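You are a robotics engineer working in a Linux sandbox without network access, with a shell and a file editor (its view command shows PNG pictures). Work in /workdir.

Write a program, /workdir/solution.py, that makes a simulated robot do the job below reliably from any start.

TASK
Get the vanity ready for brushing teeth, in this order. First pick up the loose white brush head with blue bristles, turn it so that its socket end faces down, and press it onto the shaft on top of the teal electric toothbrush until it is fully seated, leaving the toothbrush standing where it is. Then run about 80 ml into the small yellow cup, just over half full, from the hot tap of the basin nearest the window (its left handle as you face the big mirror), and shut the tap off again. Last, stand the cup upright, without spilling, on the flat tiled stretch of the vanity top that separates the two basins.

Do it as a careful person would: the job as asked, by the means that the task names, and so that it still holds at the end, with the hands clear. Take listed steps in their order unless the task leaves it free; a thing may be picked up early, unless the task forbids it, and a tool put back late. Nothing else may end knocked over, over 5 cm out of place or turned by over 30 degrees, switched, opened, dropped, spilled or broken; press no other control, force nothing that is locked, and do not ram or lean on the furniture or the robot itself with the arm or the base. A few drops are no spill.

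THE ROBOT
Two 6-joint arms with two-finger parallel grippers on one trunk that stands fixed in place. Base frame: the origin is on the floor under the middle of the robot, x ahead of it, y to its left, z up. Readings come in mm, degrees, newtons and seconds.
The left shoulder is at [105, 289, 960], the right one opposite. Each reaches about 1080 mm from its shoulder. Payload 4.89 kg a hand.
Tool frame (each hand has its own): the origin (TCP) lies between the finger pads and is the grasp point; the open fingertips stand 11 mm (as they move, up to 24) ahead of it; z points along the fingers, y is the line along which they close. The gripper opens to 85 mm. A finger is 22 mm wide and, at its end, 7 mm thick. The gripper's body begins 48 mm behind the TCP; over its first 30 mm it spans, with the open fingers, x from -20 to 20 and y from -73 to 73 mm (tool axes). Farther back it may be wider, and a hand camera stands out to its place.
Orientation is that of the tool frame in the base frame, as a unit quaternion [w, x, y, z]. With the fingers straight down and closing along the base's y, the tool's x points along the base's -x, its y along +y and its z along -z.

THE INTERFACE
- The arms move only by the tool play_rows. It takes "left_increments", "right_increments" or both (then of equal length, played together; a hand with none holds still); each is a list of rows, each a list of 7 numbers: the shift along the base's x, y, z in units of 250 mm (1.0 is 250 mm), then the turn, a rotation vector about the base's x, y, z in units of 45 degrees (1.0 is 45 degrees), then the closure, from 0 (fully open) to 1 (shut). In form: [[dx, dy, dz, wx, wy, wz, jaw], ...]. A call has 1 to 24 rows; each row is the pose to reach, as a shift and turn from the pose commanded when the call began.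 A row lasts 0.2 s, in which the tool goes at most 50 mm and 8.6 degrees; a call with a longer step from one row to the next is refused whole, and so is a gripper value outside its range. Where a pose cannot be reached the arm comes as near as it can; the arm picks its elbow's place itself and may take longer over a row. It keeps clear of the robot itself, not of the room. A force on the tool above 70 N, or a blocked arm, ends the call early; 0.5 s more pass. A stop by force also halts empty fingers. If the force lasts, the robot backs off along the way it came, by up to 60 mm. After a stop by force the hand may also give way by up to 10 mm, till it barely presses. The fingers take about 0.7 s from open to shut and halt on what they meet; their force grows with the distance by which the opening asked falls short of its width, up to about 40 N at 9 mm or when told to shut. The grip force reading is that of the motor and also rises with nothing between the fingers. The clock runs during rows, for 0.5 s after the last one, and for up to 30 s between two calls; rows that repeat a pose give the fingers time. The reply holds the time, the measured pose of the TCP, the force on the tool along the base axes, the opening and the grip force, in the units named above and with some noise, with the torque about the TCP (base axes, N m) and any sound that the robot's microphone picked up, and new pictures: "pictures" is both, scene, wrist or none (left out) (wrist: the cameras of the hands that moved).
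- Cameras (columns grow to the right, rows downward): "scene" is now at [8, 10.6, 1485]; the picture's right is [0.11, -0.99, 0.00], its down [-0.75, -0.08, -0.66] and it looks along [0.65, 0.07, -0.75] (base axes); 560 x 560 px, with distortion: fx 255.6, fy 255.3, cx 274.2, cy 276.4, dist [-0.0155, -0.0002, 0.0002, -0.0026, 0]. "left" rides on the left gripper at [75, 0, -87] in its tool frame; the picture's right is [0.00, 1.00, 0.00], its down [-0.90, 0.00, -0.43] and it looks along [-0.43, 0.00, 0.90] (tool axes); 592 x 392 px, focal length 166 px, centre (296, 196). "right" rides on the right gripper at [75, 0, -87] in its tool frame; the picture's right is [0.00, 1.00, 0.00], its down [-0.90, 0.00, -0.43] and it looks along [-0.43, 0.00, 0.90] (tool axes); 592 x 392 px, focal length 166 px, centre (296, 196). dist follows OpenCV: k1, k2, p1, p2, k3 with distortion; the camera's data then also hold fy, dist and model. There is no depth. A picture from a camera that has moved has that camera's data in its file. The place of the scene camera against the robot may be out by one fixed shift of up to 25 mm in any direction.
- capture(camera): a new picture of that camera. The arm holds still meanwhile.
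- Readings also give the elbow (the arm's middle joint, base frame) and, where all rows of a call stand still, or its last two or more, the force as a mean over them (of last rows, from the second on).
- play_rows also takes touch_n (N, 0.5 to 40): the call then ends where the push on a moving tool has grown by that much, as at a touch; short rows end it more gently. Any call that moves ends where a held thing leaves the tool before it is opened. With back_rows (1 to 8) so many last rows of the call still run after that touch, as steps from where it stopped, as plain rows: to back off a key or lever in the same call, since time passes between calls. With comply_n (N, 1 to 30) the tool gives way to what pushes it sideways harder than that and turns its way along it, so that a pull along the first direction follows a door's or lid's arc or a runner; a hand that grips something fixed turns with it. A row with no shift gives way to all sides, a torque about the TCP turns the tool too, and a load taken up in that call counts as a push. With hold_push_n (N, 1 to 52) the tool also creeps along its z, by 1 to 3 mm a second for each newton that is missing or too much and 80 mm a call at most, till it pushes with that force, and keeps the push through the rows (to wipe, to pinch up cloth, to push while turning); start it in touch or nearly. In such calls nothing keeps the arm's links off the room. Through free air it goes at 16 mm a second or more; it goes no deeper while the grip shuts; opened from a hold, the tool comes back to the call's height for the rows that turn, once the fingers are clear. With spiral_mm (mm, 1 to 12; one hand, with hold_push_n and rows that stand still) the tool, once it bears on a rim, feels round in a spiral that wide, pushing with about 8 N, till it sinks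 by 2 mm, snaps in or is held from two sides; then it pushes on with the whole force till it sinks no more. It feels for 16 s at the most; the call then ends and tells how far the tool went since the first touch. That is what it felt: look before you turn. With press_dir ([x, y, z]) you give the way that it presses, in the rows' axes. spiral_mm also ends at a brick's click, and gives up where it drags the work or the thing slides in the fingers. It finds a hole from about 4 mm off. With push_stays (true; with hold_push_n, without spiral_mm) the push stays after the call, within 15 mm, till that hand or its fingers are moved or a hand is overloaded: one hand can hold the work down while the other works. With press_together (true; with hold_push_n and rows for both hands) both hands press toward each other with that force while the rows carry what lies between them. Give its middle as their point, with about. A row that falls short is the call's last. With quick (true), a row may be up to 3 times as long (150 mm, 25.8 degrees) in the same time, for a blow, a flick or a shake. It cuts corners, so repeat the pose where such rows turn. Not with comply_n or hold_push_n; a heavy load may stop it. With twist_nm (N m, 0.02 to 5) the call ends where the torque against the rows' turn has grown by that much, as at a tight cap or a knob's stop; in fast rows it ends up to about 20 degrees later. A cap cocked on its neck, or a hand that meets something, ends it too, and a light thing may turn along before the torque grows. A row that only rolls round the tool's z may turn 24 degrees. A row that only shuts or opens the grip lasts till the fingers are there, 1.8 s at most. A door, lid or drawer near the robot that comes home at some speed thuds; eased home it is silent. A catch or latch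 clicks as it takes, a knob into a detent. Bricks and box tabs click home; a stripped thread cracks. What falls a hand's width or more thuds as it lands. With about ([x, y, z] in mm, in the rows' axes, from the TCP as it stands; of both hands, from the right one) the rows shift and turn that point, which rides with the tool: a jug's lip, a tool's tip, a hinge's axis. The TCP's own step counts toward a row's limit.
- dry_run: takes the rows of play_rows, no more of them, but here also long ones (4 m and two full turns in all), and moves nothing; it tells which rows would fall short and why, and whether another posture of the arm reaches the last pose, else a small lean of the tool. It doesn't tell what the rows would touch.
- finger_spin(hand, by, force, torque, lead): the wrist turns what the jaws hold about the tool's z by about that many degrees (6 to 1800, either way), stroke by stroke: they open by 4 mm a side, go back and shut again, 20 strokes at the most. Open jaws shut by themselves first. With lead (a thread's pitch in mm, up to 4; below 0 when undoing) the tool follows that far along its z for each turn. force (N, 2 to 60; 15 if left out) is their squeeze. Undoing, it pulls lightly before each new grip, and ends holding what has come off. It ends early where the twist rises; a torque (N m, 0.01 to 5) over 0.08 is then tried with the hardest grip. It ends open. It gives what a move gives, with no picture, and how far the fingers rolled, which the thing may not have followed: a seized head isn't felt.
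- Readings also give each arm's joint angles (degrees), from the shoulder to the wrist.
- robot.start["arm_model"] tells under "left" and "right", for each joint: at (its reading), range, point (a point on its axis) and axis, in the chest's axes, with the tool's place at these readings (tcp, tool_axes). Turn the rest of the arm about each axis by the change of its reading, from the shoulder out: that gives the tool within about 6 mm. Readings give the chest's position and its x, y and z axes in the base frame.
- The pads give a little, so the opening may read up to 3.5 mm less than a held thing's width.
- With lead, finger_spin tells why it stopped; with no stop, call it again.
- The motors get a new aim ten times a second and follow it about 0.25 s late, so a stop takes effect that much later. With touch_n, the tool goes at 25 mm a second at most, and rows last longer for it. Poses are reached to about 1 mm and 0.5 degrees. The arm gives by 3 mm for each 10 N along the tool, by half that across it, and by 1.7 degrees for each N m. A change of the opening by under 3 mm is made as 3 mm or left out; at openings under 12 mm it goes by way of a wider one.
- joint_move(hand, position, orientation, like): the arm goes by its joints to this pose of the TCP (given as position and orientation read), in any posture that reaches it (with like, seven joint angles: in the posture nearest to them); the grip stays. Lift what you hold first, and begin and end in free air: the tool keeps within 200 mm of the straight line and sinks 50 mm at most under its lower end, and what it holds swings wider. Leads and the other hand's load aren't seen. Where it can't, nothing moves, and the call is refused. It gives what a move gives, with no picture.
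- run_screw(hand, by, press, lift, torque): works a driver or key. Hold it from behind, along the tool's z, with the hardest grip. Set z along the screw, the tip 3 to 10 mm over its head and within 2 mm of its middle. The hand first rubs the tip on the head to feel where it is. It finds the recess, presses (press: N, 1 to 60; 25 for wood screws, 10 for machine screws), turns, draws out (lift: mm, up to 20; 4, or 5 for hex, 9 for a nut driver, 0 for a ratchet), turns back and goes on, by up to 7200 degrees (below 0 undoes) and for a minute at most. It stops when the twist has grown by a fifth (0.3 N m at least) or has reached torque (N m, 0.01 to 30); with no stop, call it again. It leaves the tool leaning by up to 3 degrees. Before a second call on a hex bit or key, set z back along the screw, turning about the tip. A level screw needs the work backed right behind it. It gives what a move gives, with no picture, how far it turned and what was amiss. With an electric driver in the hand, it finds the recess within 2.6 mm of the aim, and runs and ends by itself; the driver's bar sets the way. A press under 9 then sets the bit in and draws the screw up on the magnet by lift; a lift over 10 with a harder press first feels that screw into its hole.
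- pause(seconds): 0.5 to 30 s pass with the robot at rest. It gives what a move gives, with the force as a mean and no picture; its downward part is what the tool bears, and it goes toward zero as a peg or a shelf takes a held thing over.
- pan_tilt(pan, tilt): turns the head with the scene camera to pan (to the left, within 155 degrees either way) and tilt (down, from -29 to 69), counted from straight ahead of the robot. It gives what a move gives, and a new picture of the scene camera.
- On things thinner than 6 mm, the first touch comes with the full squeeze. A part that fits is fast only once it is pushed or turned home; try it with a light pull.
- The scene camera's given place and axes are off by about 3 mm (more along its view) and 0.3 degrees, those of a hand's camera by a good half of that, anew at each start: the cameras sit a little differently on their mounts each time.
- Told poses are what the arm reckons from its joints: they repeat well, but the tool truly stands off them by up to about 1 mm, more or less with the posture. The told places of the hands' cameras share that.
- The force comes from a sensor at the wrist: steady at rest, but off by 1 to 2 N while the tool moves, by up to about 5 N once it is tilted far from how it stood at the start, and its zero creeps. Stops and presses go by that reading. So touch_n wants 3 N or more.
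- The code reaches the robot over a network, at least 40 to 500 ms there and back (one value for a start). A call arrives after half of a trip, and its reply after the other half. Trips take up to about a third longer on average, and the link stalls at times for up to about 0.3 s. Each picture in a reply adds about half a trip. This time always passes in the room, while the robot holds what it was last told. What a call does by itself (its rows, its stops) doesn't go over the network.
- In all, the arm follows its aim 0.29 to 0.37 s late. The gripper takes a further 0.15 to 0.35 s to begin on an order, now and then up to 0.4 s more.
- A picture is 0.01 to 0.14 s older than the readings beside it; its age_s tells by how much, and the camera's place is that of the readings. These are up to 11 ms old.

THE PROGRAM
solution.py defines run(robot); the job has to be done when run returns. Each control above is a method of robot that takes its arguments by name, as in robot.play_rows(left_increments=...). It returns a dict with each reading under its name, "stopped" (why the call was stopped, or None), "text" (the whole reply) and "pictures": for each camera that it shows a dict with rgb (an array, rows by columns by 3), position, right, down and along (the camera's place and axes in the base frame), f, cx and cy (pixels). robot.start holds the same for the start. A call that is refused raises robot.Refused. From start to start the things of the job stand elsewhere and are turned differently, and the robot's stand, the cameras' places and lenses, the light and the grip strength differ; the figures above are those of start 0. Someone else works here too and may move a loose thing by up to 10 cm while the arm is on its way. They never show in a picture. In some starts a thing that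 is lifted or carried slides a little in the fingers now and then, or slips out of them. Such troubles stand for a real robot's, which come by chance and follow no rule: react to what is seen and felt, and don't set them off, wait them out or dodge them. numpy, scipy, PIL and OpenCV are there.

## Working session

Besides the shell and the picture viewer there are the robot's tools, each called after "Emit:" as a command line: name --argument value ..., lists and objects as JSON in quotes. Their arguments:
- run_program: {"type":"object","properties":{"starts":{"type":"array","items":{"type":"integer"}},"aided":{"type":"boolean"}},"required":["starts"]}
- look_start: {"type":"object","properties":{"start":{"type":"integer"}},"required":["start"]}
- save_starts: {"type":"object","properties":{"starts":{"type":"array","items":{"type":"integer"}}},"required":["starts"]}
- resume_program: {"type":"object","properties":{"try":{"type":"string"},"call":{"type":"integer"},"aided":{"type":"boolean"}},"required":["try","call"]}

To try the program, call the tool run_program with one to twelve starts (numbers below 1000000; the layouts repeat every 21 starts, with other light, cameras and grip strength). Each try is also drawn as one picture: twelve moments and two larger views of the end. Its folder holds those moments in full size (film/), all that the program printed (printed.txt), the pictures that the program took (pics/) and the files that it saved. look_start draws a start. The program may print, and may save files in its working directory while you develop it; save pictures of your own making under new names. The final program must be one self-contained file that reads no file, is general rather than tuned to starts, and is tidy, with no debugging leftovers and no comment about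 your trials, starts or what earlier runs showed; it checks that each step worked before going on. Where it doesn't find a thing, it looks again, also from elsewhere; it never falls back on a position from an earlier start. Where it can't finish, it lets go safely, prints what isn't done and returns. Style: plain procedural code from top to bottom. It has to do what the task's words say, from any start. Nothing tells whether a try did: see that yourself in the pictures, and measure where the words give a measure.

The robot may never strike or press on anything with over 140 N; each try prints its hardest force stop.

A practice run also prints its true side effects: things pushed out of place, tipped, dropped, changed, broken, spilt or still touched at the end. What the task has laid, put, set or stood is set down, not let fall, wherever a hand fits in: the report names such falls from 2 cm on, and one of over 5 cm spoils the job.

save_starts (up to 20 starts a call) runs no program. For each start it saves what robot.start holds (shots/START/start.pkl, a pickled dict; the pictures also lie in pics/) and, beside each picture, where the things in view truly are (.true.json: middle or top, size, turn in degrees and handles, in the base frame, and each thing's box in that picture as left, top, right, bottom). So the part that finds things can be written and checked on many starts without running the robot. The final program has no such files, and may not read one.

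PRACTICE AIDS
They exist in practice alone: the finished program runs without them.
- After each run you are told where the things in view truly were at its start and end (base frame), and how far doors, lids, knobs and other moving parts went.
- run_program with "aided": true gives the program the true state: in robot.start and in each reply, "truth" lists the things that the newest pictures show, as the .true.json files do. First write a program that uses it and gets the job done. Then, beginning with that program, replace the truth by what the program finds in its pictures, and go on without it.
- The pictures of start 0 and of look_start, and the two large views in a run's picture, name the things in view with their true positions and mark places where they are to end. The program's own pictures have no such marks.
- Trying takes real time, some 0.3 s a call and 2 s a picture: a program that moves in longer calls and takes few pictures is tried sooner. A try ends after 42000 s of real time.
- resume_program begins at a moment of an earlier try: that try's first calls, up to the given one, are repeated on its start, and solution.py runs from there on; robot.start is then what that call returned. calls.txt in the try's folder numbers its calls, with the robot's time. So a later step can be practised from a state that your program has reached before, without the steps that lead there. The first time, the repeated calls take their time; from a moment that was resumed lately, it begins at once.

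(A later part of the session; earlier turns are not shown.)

```bash
cd /workdir; wc -l src/*.py; cat src/a_base.py src/b_move.py
```

```text
  126 src/a_base.py
  220 src/b_move.py
  332 src/c_vision.py
  527 src/d_steps.py
 1205 total
"""Fit the brush head on the toothbrush, run 80 ml of hot water into the cup, stand the cup down.

Lengths are in mm, angles in degrees. A pose is [x, y, z, heading, pitch, roll] of a TCP in the
base frame: at zero angles the fingers point down, and pitch leans them toward the heading.
The vanity's frame has its origin under the middle of the window-side basin, x toward the big
mirror and y toward the window.
"""
import cv2
import numpy as np
from scipy.optimize import minimize
from scipy.spatial.transform import Rotation

# The vanity, in its own frame.
TOP = 913.0
BASIN_RADII = (218.0, 256.0)
FRONT_X, MIRROR_X, WALL_Y = -272.0, 274.0, 373.0
STRETCH_X, STRETCH_Y = (-234.0, 246.0), (-857.0, -297.0)
HOT_PIVOT, COLD_PIVOT, LEVER_Z = (174.0, 116.0), (174.0, -84.0), 970.0
TRICKLE = 10.0   # the lever's angle for a gentle stream
SPOUT_Y = 16.0
SPOUT_PROFILE = ((50.0, 1001.0), (80.0, 1029.0), (113.0, 1042.0), (191.0, 1042.0))

# The things: outlines as (height, radius).
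BRUSH_OUTLINE = ((0.0, 15.0), (55.0, 15.0), (127.0, 13.0), (150.0, 8.2))
SHAFT_LENGTH = 16.0
SHAFT_TIP = TOP + BRUSH_OUTLINE[-1][0] + SHAFT_LENGTH
HEAD_LENGTH, HEAD_RADIUS = 70.0, 7.0
SEATED_TOP = SHAFT_TIP - SHAFT_LENGTH + HEAD_LENGTH
CUP_OUTLINE = ((0.0, 22.0), (70.0, 33.0))
CUP_HEIGHT, CUP_WALL, CUP_BOTTOM = CUP_OUTLINE[-1][0], 1.5, 2.0
WANTED_ML = 80.0

# The hands.
FULL_OPENING = 85.0
CAMERA_MOUNT = np.array([75.0, 0.0, -87.0])
UP = np.array([0.0, 0.0, 1.0])
HEAD_GRIP = 42.0   # from the socket end
CUP_PITCH = 25.0

# Places in the base frame: the right hand's rest, and where the left hand first looks for the basin.
RIGHT_REST = (380.0, -380.0, 1270.0)
FIRST_LOOKS = ((650, 400, 1250), (600, 550, 1280), (560, 250, 1280))

# Places in the vanity's frame: viewpoints (with heading and pitch), and where the cup may stand.
STRETCH_LOOKS = (((-110, -390, 1250), 0, 5), ((60, -400, 1230), 0, 20), ((-20, -400, 1160), 0, 0),
                 ((-20, -330, 1220), -50, 20), ((-20, -520, 1220), 40, 20), ((-60, -600, 1250), 0, 10),
                 ((0, -150, 1240), 0, 15), ((-40, 100, 1240), 0, 10))
FAUCET_LOOKS = ((126, 53, 1160), (100, 90, 1160), (110, 0, 1180))
PARKING_PLACES = ((178, -232), (-154, 273))
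GOAL_PLACES = tuple((x, y) for y in (-380, -440, -500) for x in (150, 90, 30, -30, -90))

state = {}   # the robot, its last reply and each hand's commanded pose and opening
world = {}   # where the vanity and the things were last seen


class Trouble(Exception):
    """A step did not go as it should."""


# ---------------------------------------------------------------- geometry

def turn(axis, degrees):
    return cv2.Rodrigues(np.radians(degrees) * np.asarray(axis, float))[0]


def direction(heading):
    return turn(UP, heading)[:, 0]


def heading_of(vector):
    return np.degrees(np.arctan2(vector[1], vector[0]))


def pose_at(position, heading=0.0, pitch=0.0, roll=0.0):
    return np.array([*position, heading, pitch, roll], float)


def tool_axes(pose):
    return turn(UP, pose[3]) @ turn([0, -1, 0], pose[4]) @ np.diag([-1.0, 1.0, -1.0]) @ turn(UP, pose[5])


def pose_placing(tool_point, place, heading, pitch, roll=0.0):
    """The pose that brings a point of the tool frame to a place."""
    pose = pose_at(place, heading, pitch, roll)
    return shifted(pose, -tool_axes(pose) @ tool_point)


def shifted(pose, shift):
    return pose + np.r_[shift, 0.0, 0.0, 0.0]


def backed_off(pose, distance):
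    return shifted(pose, -distance * tool_axes(pose)[:, 2])


def at_height(pose, z):
    return shifted(pose, (z - pose[2]) * UP)


def from_vanity(points, frame=None):
    x, y, yaw = world["vanity"] if frame is None else frame
    return np.asarray(points, float) @ turn(UP, yaw).T + [x, y, 0.0]


def to_vanity(points):
    x, y, yaw = world["vanity"]
    return (np.asarray(points, float) - [x, y, 0.0]) @ turn(UP, yaw)


def vanity_pose(position, heading=0.0, pitch=0.0, roll=0.0):
    return pose_at(from_vanity(position), heading + world["vanity"][2], pitch, roll)


def circle(radius, z, count=32):
    angles = np.linspace(0, 2 * np.pi, count, endpoint=False)
    return np.c_[radius * np.cos(angles), radius * np.sin(angles), np.full(count, z)]


def climb(score, start, steps):
    """The best point near start, and its score."""
    simplex = np.vstack([start, start + np.diag(np.asarray(steps, float))])
    found = minimize(lambda x: -score(x), start, method="Nelder-Mead",
                     options={"initial_simplex": simplex, "xatol": 0.05, "fatol": 1e-4})
    return found.x, -found.fun


# ---------------------------------------------------------------- moving

def measured(hand):
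    reply = state["reply"]
    w, x, y, z = reply[hand + "_orientation"]
    return np.array(reply[hand + "_position"], float), Rotation.from_quat([x, y, z, w]).as_matrix()


def begin(robot):
    state.clear()
    world.clear()
    state.update(robot=robot, reply=robot.start, load=None, load_name=None,
                 head_on=False, seated=False, tap_open=False, trickle=TRICKLE, lever_lag=0.0)
    for hand in ("left", "right"):
        position, axes = measured(hand)
        heading = heading_of(axes[:, 1]) - 90
        pitch = np.degrees(np.arctan2(axes[:, 2] @ direction(heading), -axes[2, 2]))
        state[hand] = {"pose": pose_at(position, heading, pitch), "axes": axes,
                       "opening": FULL_OPENING, "camera_aside": 0.0}


def pose_of(hand):
    return state[hand]["pose"]


def width():
    return state["reply"]["left_gripper_width"]


def wait(seconds):
    state["reply"] = state["robot"].pause(seconds=seconds)


def between(start, goal, step=45.0, angle=8.0):
    change = goal - start
    count = int(np.ceil(max(np.linalg.norm(change[:3]) / step, np.abs(change[3:]).sum() / angle, 1)))
    return [start + change * k / count for k in range(1, count + 1)]


def play(hand, poses, opening=None, touch=None):
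    """Goes through the poses, one a row. Tells whether a touch of so many newtons ended the move."""
    arm = state[hand]
    if opening is not None:
        arm["opening"] = opening
    if not np.allclose(arm["axes"], tool_axes(arm["pose"]), atol=0.005):
        poses = [arm["pose"]] + poses
    for first in range(0, len(poses), 24):
        part = poses[first:first + 24]
        rows = [[*((pose - arm["pose"])[:3] / 250).tolist(),
                 *(Rotation.from_matrix(tool_axes(pose) @ arm["axes"].T).as_rotvec(degrees=True) / 45).tolist(),
                 1 - arm["opening"] / FULL_OPENING] for pose in part]
        guard = {} if touch is None else {"touch_n": touch}
        reply = state["reply"] = state["robot"].play_rows(**{hand + "_increments": rows}, **guard)
        position, axes = measured(hand)
        pose, stopped = part[-1], reply["stopped"]
        if stopped:
            log('stop', hand, stopped[:150], position, reply[hand + '_force'])  # DEBUG
            path = [point for a, b in zip([arm["pose"]] + part, part) for point in between(a, b, 0.25, 0.5)]
            pose = min(path, key=lambda p: np.linalg.norm(p[:3] - position) + 50 * np.abs(tool_axes(p) - axes).max())
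        touched = bool(stopped) and "as much as was asked" in stopped
        if stopped and not touched:
            arm.update(pose=np.r_[position, pose[3:]], axes=axes)
            raise Trouble(stopped)
        arm.update(pose=pose, axes=tool_axes(pose))
        if touched:
            return True
    return False


def move(hand, goal, step=45.0, angle=8.0, opening=None, touch=None):
    return play(hand, between(pose_of(hand), goal, step, angle), opening, touch)


def set_fingers(opening, hand="left"):
    play(hand, [pose_of(hand)] * 6, opening)


def steer(tool_point, place):
    """Brings a point of the left tool frame over a place, to a fraction of a millimetre."""
    for _ in range(10):
        position, axes = measured("left")
        miss = (place - position - axes @ tool_point) * [1, 1, 0]
        log('   steer', miss)  # DEBUG
        if np.linalg.norm(miss) < 0.4:
            return
        move("left", shifted(pose_of("left"), 0.8 * miss))


# ---------------------------------------------------------------- keeping clear

def arm_frames(hand, angles):
    """The TCP, the tool's axes and each joint's point and axis at these joint angles."""
    start = state["robot"].start
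    model = start["arm_model"][hand]
    rotation, shift = np.array(start["chest axes"], float).T, np.array(start["chest position"], float)
    points, axes = [], []
    for point, axis, at, angle in zip(np.array(model["point"]), np.array(model["axis"]), model["at"], angles):
        points.append(rotation @ point + shift)
        axes.append(rotation @ axis)
        rotation = rotation @ turn(axis, angle - at)
        shift = points[-1] - rotation @ point
    return (rotation @ model["tcp"] + shift, rotation @ np.transpose(model["tool_axes"]),
            np.array(points), np.array(axes))


def solve_arm(hand, pose, angles):
    """The joint angles near the given ones that reach a pose, or None."""
    low, high = np.transpose(state["robot"].start["arm_model"][hand]["range"])
    free, wanted = high > low, tool_axes(pose)
    angles = np.array(angles, float)
    for _ in range(40):
        tcp, tool, points, axes = arm_frames(hand, angles)
        error = np.r_[pose[:3] - tcp, 300 * Rotation.from_matrix(wanted @ tool.T).as_rotvec()]
        if np.linalg.norm(error) < 1:
            return angles
        jacobian = np.c_[np.cross(axes, tcp - points), 300 * axes][free]
        change = np.degrees(np.linalg.solve(jacobian @ jacobian.T + 25 * np.eye(len(jacobian)), jacobian @ error))
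        angles[free] += change * min(1, 15 / np.abs(change).max())
        angles = np.clip(angles, low + 2 * free, high - 2 * free)
    return None


def arm_balls(hand, angles, opening, load=None):
    """Balls (x, y, z, radius) that enclose the fingers with their load, and those of hand and forearm."""
    tcp, tool, points, _ = arm_frames(hand, angles)
    share = opening / FULL_OPENING
    tip, knuckle = 24 - 13 * share ** 2.5, 43 + 11 * share
    finger = np.array([[0, opening / 2 + 4, tip - 9, 11], [0, opening / 2 + 8, tip - 28, 14]])
    link = np.array([[0, knuckle * (0.6 + 0.35 * share), -35, 20], [0, knuckle, -60, 20], [0, knuckle - 4, -85, 22]])
    fingers = np.vstack([finger, finger * [1, -1, 1, 1]] + ([] if load is None else [load]))
    body = np.vstack([link, link * [1, -1, 1, 1], [
        [0, 0, -68, 28], [0, 0, -105, 40], [0, 0, -140, 42], [0, 0, -185, 45], [0, 0, -242, 58],
        [-36, 0, -98, 24], [80, 0, -96, 27], [45, 0, -105, 20]]])
    fingers, body = (np.c_[tcp + balls[:, :3] @ tool.T, balls[:, 3]] for balls in (fingers, body))
    forearm = np.vstack([np.linspace(points[3], points[4], 6), points[5]])
    return fingers, np.vstack([body, np.c_[forearm, np.full(len(forearm), 60.0)]])


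def obstacles(ignore=None):
    """What stands on the vanity, as upright columns (x, y, radius, top)."""
    xs, zs = np.array(SPOUT_PROFILE).T
    fixed = [[0, y, BASIN_RADII[0] - 10, TOP + 32] for y in (-38, 0, 38)]
    fixed += [[x, SPOUT_Y, 27, np.interp(x + 20, xs, zs)] for x in range(72, 200, 25)]
    fixed += [[HOT_PIVOT[0], HOT_PIVOT[1] + y, 28, LEVER_Z + 2] for y in (0, 25, 50)]
    fixed += [[COLD_PIVOT[0], COLD_PIVOT[1] - y, 28, LEVER_Z + 2] for y in (0, 25, 50)]
    fixed = np.array(fixed, float)
    brush_top = SEATED_TOP + 8 if state["head_on"] and state["load_name"] != "head" else SHAFT_TIP
    columns = [np.c_[from_vanity(fixed[:, :3])[:, :2], fixed[:, 2:]], world.get("clutter", np.zeros((0, 4)))]
    for name, radius, top in (("brush", BRUSH_OUTLINE[0][1], brush_top),
                              ("cup", CUP_OUTLINE[-1][1], TOP + CUP_HEIGHT)):
        if world.get(name) is not None and name != ignore:
            columns.append([[*world[name][:2], radius, top]])
    return np.vstack(columns)


def clearance(hand, poses, opening=None, load=None, ignore=None, other_pose=None):
    """The least gap between the arm and anything else over these poses; -inf where it can't reach."""
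    other = "right" if hand == "left" else "left"
    other_angles = state["reply"][other + "_joint angles"]
    if other_pose is not None:
        other_angles = solve_arm(other, other_pose, other_angles)
    if other_angles is None:
        return -np.inf
    other_balls = np.vstack(arm_balls(other, other_angles, state[other]["opening"]))
    opening = state[hand]["opening"] if opening is None else opening
    columns, angles, least = obstacles(ignore), state["reply"][hand + "_joint angles"], np.inf
    for pose in poses:
        angles = solve_arm(hand, pose, angles)
        if angles is None:
            return -np.inf
        fingers, body = arm_balls(hand, angles, opening, load)
        balls = np.vstack([fingers, body])
        aside = np.linalg.norm(balls[:, None, :2] - columns[:, :2], axis=2) - columns[:, 2]
        above = balls[:, None, 2] - columns[:, 3]
        to_columns = np.hypot(aside.clip(0), above.clip(0)) + np.maximum(aside, above).clip(None, 0)
        to_other = np.linalg.norm(balls[:, None, :3] - other_balls[:, :3], axis=2) - other_balls[:, 3]
        x, y, _ = to_vanity(balls[:, :3]).T
        gaps = np.c_[to_columns, to_other, MIRROR_X - x, WALL_Y - y].min(1) - balls[:, 3]
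        least = min(least, gaps.min(), (body[:, 2] - body[:, 3] - TOP).min())
    return least


def roomiest(options, gap_of, enough=20.0):
    """The first option that leaves enough room, else the one that leaves the most."""
    best, best_gap = None, -np.inf
    for option in options:
        gap = gap_of(option)
        if gap > best_gap + 1:
            best, best_gap = option, gap
        if gap >= enough:
            break
    log('   room', round(best_gap, 1))  # DEBUG
    if best_gap < -3:
        raise Trouble("there is no room for the arm")
    return best


def travel(hand, goal, opening=None, step=45.0):
    """Goes to a pose over whatever is in the way, no higher than it takes."""
    start = pose_of(hand)
    load = state["load"] if hand == "left" else None
    wide = max(state[hand]["opening"], opening or 0)

    def way(z):
        return [start, at_height(start, max(z, start[2])), at_height(goal, max(z, goal[2])), goal]

    def gap_of(z):
        corners = way(z)
        poses = [pose for a, b in zip(corners, corners[1:]) for pose in between(a, b, 25, 12)]
        return min(clearance(hand, poses, wide, load) - ends, 0) + 20

    ends = np.clip(clearance(hand, [start, goal], wide, load) - 2, -20, 20)
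    lowest = min(start[2], goal[2])
    corners = way(roomiest(np.arange(lowest, max(lowest, 1300) + 1, 30), gap_of))
    play(hand, [pose for a, b in zip(corners, corners[1:]) if np.any(a != b) for pose in between(a, b, step)]
         or [goal], opening)
    if np.linalg.norm(measured(hand)[0] - goal[:3]) > 8:
        raise Trouble("the %s arm did not get where it should" % hand)
```

```bash
cd /workdir; cat src/c_vision.py
```

```text
# ---------------------------------------------------------------- pictures

def prepared(picture):
    """A picture with its colour cast taken out, its log brightness and its camera."""
    rgb = np.asarray(picture["rgb"], np.float32)
    grey = (rgb.min(2) > 0.7 * rgb.max(2)) & (rgb.min(2) > 40) & (rgb.max(2) < 250)
    if grey.sum() > 1000:
        cast = rgb[grey].mean(0)
        rgb = rgb * (cast.mean() / cast)
    return {"rgb": rgb, "light": np.log(rgb.mean(2) + 10), "f": picture["f"],
            "centre": np.array([picture["cx"], picture["cy"]], float),
            "position": np.array(picture["position"], float),
            "axes": np.array([picture["right"], picture["down"], picture["along"]], float)}


def project(view, points):
    local = (points - view["position"]) @ view["axes"].T
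    return view["centre"] + view["f"] * local[..., :2] / np.maximum(local[..., 2:], 1.0)


def onto_level(view, pixel, z):
    ray = np.r_[(pixel - view["centre"]) / view["f"], 1.0] @ view["axes"]
    return view["position"] + ray * (z - view["position"][2]) / min(ray[2], -0.05)


def sample(view, image, points):
    """The image's values where these points of the room appear; NaN outside the picture."""
    pixels = project(view, points).astype(np.float32).reshape(-1, points.shape[-2], 2)
    values = cv2.remap(np.asarray(image, np.float32), pixels, None, cv2.INTER_LINEAR,
                       borderMode=cv2.BORDER_CONSTANT, borderValue=(np.nan,) * 3)
    return values.reshape(points.shape[:-1] + image.shape[2:])


def contrast(view, bright, dark):
    """How far each point of one set is brighter than its partner, from -1 to 1."""
    step = sample(view, view["light"], bright) - sample(view, view["light"], dark)
    return np.nan_to_num(np.tanh(step / 0.2))


def colour_mask(view, name):
    rgb = cv2.GaussianBlur(view["rgb"], (0, 0), 0.6)
    hue, saturation, value = cv2.split(cv2.cvtColor(rgb, cv2.COLOR_RGB2HSV))
    low, high, least = {"orange": (10, 36, 0.3), "yellow": (37, 64, 0.42),
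                        "teal": (140, 203, 0.28), "blue": (210, 250, 0.28)}[name]
    mask = ((hue > low) & (hue < high) & (saturation > least) & (saturation * value > 7)).astype(np.uint8)
    if name == "yellow":
        mask = cv2.morphologyEx(mask, cv2.MORPH_CLOSE, np.ones((7, 7)))
    return mask > 0


def blobs(mask, least_area):
    """The convex outline of each patch in the mask, largest first."""
    count, labels, stats, _ = cv2.connectedComponentsWithStats(mask.astype(np.uint8))
    corners = np.array([[-0.4, 0], [0.4, 0], [0, -0.4], [0, 0.4]])
    outlines = []
    for label in 1 + np.argsort(-stats[1:, cv2.CC_STAT_AREA])[:12]:
        if stats[label, cv2.CC_STAT_AREA] >= least_area:
            pixels = np.argwhere(labels == label)[:, None, ::-1] + corners
            outlines.append(cv2.convexHull(pixels.reshape(-1, 2).astype(np.float32))[:, 0])
    return outlines


def middle_of(outline):
    moments = cv2.moments(outline)
    return np.array([moments["m10"], moments["m01"]]) / moments["m00"]


def overlap(view, outline, points):
    """Intersection over union of an outline in the picture and the silhouette of some points."""
    silhouette = cv2.convexHull(project(view, points).astype(np.float32))
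    shared = cv2.intersectConvexConvex(outline, silhouette)[0]
    return shared / (cv2.contourArea(outline) + cv2.contourArea(silhouette) - shared)


def solid(outline):
    return np.vstack([circle(radius, height) for height, radius in outline])


# ---------------------------------------------------------------- finding the vanity

def basin_edges(gap):
    """Points just inside and just outside the basin's outline and the top's front edge."""
    ring = circle(1.0, 0.0, 90)
    front = np.array([[FRONT_X, y, 0.0] for y in np.linspace(-450, 330, 30)])
    return [np.vstack([ring * [BASIN_RADII[0] + side, BASIN_RADII[1] + side, 0], front - [side, 0, 0]])
            + (TOP + 2) * UP for side in (-gap, gap)]


def lever_edges(pivot, angle, gap):
    """Points just outside and just inside a lever's plate, which reaches along +y at no angle."""
    sides = []
    for side in (gap, -gap):
        rim = [[x * (18 + side), y, 0] for x in (-1, 1) for y in np.linspace(18, 62, 10)]
        rim += [[18 + side, y, 0] for y in np.linspace(-12, 12, 6)]
        rim += [[x, 65 + side, 0] for x in np.linspace(-14, 14, 8)]
        sides.append(np.array(rim) @ turn(UP, angle).T + [*pivot, LEVER_Z])
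    return sides


def faucet_edges(gap):
    """Points just outside and just inside the spout and the shut levers."""
    xs, zs = np.array(SPOUT_PROFILE).T
    hot, cold = lever_edges(HOT_PIVOT, 0, gap), lever_edges(COLD_PIVOT, 0, gap)
    sides = []
    for k, side in enumerate((gap, -gap)):
        spout = [[x, SPOUT_Y + y * (22 + side), np.interp(x, xs, zs)]
                 for y in (-1, 1) for x in np.linspace(90, 185, 12)]
        sides.append(np.vstack([spout, hot[k], cold[k] * [1, -1, 1] + [0, 2 * COLD_PIVOT[1], 0]]))
    return sides


def edge_score(view, edges, frame):
    return contrast(view, *(from_vanity(side, frame) for side in edges)).mean()


def see_vanity(view):
    """The vanity's frame (x, y, yaw) from the basin's outline, or None."""
    under = onto_level(view, view["centre"], TOP)
    grid = np.mgrid[-240:241:6, -360:361:6, 0:1].reshape(3, -1).T + under * [1, 1, 0]
    tries = []
    for yaw in range(-12, 13, 3):
        bright, dark = (grid[:, None] + side @ turn(UP, yaw).T for side in basin_edges(5.0))
        place = grid[contrast(view, bright, dark).mean(1).argmax()]
        tries.append(climb(lambda frame: edge_score(view, basin_edges(3.5), frame),
                           np.r_[place[:2], yaw], (3, 3, 1)))
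    frame, score = max(tries, key=lambda found: found[1])
    log('vanity', frame.round(1), round(score, 2), sorted(round(s, 2) for f, s in tries if np.abs(f - frame)[:2].max() > 15)[-1:])  # DEBUG
    return frame if score > 0.3 else None


def see_faucet(view):
    """The vanity's frame, set right by the spout and the levers, or None."""
    edges, yaw = faucet_edges(2.0), world["vanity"][2]
    places = world["vanity"][:2] + np.mgrid[-12:13:3, -12:13:3].reshape(2, -1).T

    def score(place):
        return edge_score(view, edges, (*place, yaw))

    place, best = climb(score, max(places, key=score), (2, 2))
    log('faucet', place.round(1), round(best, 2))  # DEBUG
    return np.r_[place, yaw] if best > 0.3 else None


def see_lever(view):
    """How far the hot lever stands open, or None."""
    angles = np.arange(-6.0, 60.0, 0.5)
    scores = [edge_score(view, lever_edges(HOT_PIVOT, angle, 1.5), world["vanity"]) for angle in angles]
    log('lever', angles[np.argmax(scores)], round(max(scores), 2))  # DEBUG
    return angles[np.argmax(scores)] if max(scores) > 0.25 else None


def see_clutter(views):
    """Columns (x, y, radius, top) that enclose the cloth and the bottle on the stretch."""
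    grid = np.mgrid[FRONT_X + 30:MIRROR_X - 20:16, STRETCH_Y[0]:STRETCH_Y[1]:16, TOP:TOP + 220:15]
    points = from_vanity(grid.reshape(3, -1, grid.shape[-1]).transpose(1, 2, 0))
    seen, free = np.zeros((2,) + points.shape[:2], bool)
    for view in views:
        orange = colour_mask(view, "orange").astype(np.uint8)
        for blob in blobs(colour_mask(view, "yellow"), 40):
            cv2.fillConvexPoly(orange, blob.round().astype(np.int32), 0)
        orange = cv2.dilate(cv2.erode(orange, np.ones((5, 5))), np.ones((7, 7))) > 0
        bare = ~orange & ~colour_mask(view, "teal") & ~colour_mask(view, "yellow") & (view["rgb"].max(2) > 60)
        seen |= sample(view, orange, points) > 0.5
        free |= sample(view, bare, points) > 0.5
    layers = np.cumprod(~free, axis=1).sum(1) * seen[:, 0]
    return np.c_[points[:, 0, :2], np.full(len(points), 12.0), TOP + 15.0 * layers][layers > 0]


# ---------------------------------------------------------------- finding the things

def on_vanity(place):
    x, y, _ = to_vanity(place)
    return FRONT_X < x < MIRROR_X and STRETCH_Y[0] < y < WALL_Y


def see_standing(view, colour, outline):
    """Where the foot of a round thing stands upright on the top, or None."""
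    points = solid(outline)
    for blob in blobs(colour_mask(view, colour), 40)[:4]:
        start = onto_level(view, middle_of(blob), TOP + outline[-1][0] * 0.55)
        place, score = climb(lambda xy: overlap(view, blob, points + [*xy, TOP]), start[:2], (5, 5))
        if score > .5: log('  ', colour, place.round(1), round(score, 2))  # DEBUG
        if score > 0.8 and on_vanity([*place, TOP]):
            return np.r_[place, TOP]
    return None


def see_brush(view):
    return see_standing(view, "teal", BRUSH_OUTLINE)


def see_cup(view):
    return see_standing(view, "yellow", CUP_OUTLINE)


def see_head(view):
    """The lying head as (x, y of its socket end, heading toward the bristles), or None."""
    sides = []
    for side in (-2.0, 2.0):
        rim = [[x, y * (HEAD_RADIUS + side), 0] for x in np.linspace(3, 55, 14) for y in (-1, 1)]
        sides.append(np.array(rim + [[-side, y, 0] for y in np.linspace(-4, 4, 6)]))

    def score(lie):
        edges = contrast(view, *(side @ turn(UP, lie[2]).T + [*lie[:2], TOP + HEAD_RADIUS] for side in sides))
        one, other, end = edges[0:28:2].mean(), edges[1:28:2].mean(), edges[28:].mean()
        return (one + other + min(one, other) + end) / 4

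    best, best_score = None, 0.4
    for blob in blobs(colour_mask(view, "blue"), 3):
        bristles = onto_level(view, middle_of(blob), TOP + HEAD_RADIUS)
        scale = np.linalg.norm(bristles - view["position"]) / view["f"]
        if not on_vanity(bristles) or cv2.contourArea(blob) * scale ** 2 > 800:
            continue
        lies = [np.r_[(bristles - turn(UP, heading) @ [HEAD_LENGTH - 5, aside, 0])[:2], heading]
                for heading in range(-180, 180, 4) for aside in (-9, -6, -3, 0, 3, 6, 9)]
        lie, fit = climb(score, max(lies, key=score), (2, 2, 2))
        along, aside, _ = (bristles - [*lie[:2], 0]) @ turn(UP, lie[2])
        tube = sample(view, view["light"], sides[0] @ turn(UP, lie[2]).T + [*lie[:2], TOP + HEAD_RADIUS])
        white = np.median(tube) - np.median(view["light"][:int(view["centre"][1])])
        log('head', lie.round(1), round(fit, 2), round(along), round(aside), round(white, 2))  # DEBUG
        if fit > best_score and white > -0.15 and abs(along - HEAD_LENGTH + 5) < 8 and abs(aside) < 14:
            best, best_score = lie, fit
    return best


# ---------------------------------------------------------------- measuring

def edge_shifts(view, points, outward, slack, sign, teal=True):
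    """For each point, how far outward a teal or black thing ends (sign 1) or begins (-1); NaN if nowhere."""
    steps = np.arange(-slack - 4, slack + 4, 0.1)
    strip = sample(view, cv2.GaussianBlur(view["rgb"], (0, 0), 0.6),
                   points[:, None] + steps[:, None] * outward[..., None, :])
    red, green, blue = cv2.split(cv2.GaussianBlur(np.nan_to_num(strip), (21, 1), 3))
    slope = sign * np.gradient(red, steps, axis=1)
    colour = (green + blue) / 2 - red if teal else -red
    change = sign * (np.roll(colour, 25, axis=1) - np.roll(colour, -25, axis=1))
    strength = slope.clip(0) * change.clip(0) * (np.abs(steps) < slack)
    near = np.abs(steps - steps[strength.argmax(1), None]) < 2.5
    weight = (slope - (slope * near).max(1, keepdims=True) / 2).clip(0) * near + 1e-9
    peaks = strength.max(1)
    return np.where(peaks > max(50, 0.2 * np.percentile(peaks, 80)), weight @ steps / weight.sum(1), np.nan)


def side_shifts(view, axis, radii, across, slack, sign, teal=True):
    """How far the two edges of a round thing lie along across from where its axis would put them."""
    sides = np.repeat([-1, 1], len(axis))
    outward = np.outer(sides, across)
    points = np.tile(axis, (2, 1)) + np.tile(radii, 2)[:, None] * outward
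    return (sides * edge_shifts(view, points, outward, slack, sign, teal)).reshape(2, -1)


def agreed(values, spread):
    """The mean of the largest group of like values, or None if that is under a third of them."""
    alike = np.abs(values[:, None] - values) < spread
    group = alike[alike.sum(1).argmax()]
    return values[group].mean() if group.mean() > 1 / 3 else None


def sight_line(view, place):
    """Level unit vectors from the camera toward a place and across that."""
    along = direction(heading_of(place - view["position"]))
    return along, np.cross(along, UP)


def fingers_aside(view, hand):
    """How far along the tool's y the middle between the open fingers seems to lie, or None."""
    position, axes = measured(hand)
    axis = position + np.linspace([-11, 0, -20], [-11, 0, 6], 27) @ axes.T
    shifts = side_shifts(view, axis, np.full(len(axis), FULL_OPENING / 2), axes[:, 1], 6, -1, teal=False)
    return agreed(np.mean(shifts, axis=0), 0.5)


def brush_aside(view, foot, heights):
    """How far across the line of sight the toothbrush's axis lies from where it was thought, or None."""
    radii = np.interp(heights, *np.transpose(BRUSH_OUTLINE))
    shifts = side_shifts(view, foot + np.outer(heights, UP), radii, sight_line(view, foot)[1], 22, 1)
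    log('   brush edges', np.nanmedian(shifts, axis=1), np.nanstd(np.mean(shifts, axis=0)).round(2), np.isnan(np.mean(shifts, axis=0)).sum())  # DEBUG
    return agreed(np.mean(shifts, axis=0), 0.5)


def head_before_brush(view, socket):
    """The held head against the teal body: (shift across the view, lean, shift up or None), or None."""
    along, across = sight_line(view, socket)
    heights = np.arange(3.0, 21.0)
    shifts = side_shifts(view, socket + np.outer(heights, UP), np.full(len(heights), HEAD_RADIUS), across, 14, -1)
    lines = []
    for shift in shifts:
        good = np.abs(shift - (agreed(shift, 1.5) or 0.0)) < 2
        if good.mean() > 0.7:
            lines.append(np.polyfit(heights[good], shift[good], 1))
    log('   head edges', lines, np.isnan(shifts).sum(1))  # DEBUG
    if not lines:
        return None
    nearest = min(lines, key=lambda line: abs(line[1]))
    slope, aside = np.mean([line for line in lines if abs(line[1] - nearest[1]) < 2.5], axis=0)
    rim = socket - HEAD_RADIUS * along + np.outer(aside + np.linspace(-2.5, 2.5, 7), across)
    end = agreed(edge_shifts(view, rim, -UP, 14, -1), 1.5)
    return aside, np.degrees(np.arctan(slope)), None if end is None else -end


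def water_in_cup(view):
    """The millilitres in the held cup, or None while the water is too low to be seen."""
    outlines = blobs(colour_mask(view, "yellow"), 1500)
    if not outlines:
        raise Trouble("the cup is not in the hand")
    points = solid(CUP_OUTLINE)
    foot, fit = climb(lambda place: overlap(view, outlines[0], points + place),
                      measured("left")[0] - CUP_HEIGHT * UP, (3, 3, 3))
    if fit < 0.85:
        raise Trouble("the cup does not hang upright in the hand")
    along, across = sight_line(view, foot)
    heights, radii = np.transpose(CUP_OUTLINE)
    levels = np.arange(20.0, CUP_HEIGHT - 2, 0.25)
    inner = np.interp(levels, heights, radii) - CUP_WALL
    far_side = np.array([np.cos(a) * along + np.sin(a) * across for a in np.radians(np.linspace(-24, 24, 17))])
    wall = foot + inner[:, None, None] * far_side + levels[:, None, None] * UP
    rise = (foot[2] + CUP_HEIGHT - wall[..., 2:]) / (view["position"][2] - wall[..., 2:])
    at_rim = wall + rise * (view["position"] - wall) - foot
    shown = np.linalg.norm(at_rim[..., :2], axis=2) < radii[-1] - CUP_WALL - 3
    saturation = sample(view, cv2.cvtColor(view["rgb"] + 4, cv2.COLOR_RGB2HSV)[..., 1], wall)
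    rows = shown.sum(1) >= 5
    wet = np.array([np.median(row[mask]) for row, mask in zip(saturation[rows], shown[rows])])
    log('   cup in hand', (foot + CUP_HEIGHT * UP - measured("left")[0]), round(fit, 2), levels[rows][0], (100 * wet[::8]).astype(int))  # DEBUG
    split = np.cumsum(np.r_[0, 0.58 - wet]).argmax()
    if split < 4:
        return None
    level = levels[rows][0] + 0.25 * split
    low, high = np.interp([CUP_BOTTOM, level], heights, radii) - CUP_WALL
    log('   level', level)  # DEBUG
    return np.pi / 3000 * (level - CUP_BOTTOM) * (low * low + low * high + high * high)
```

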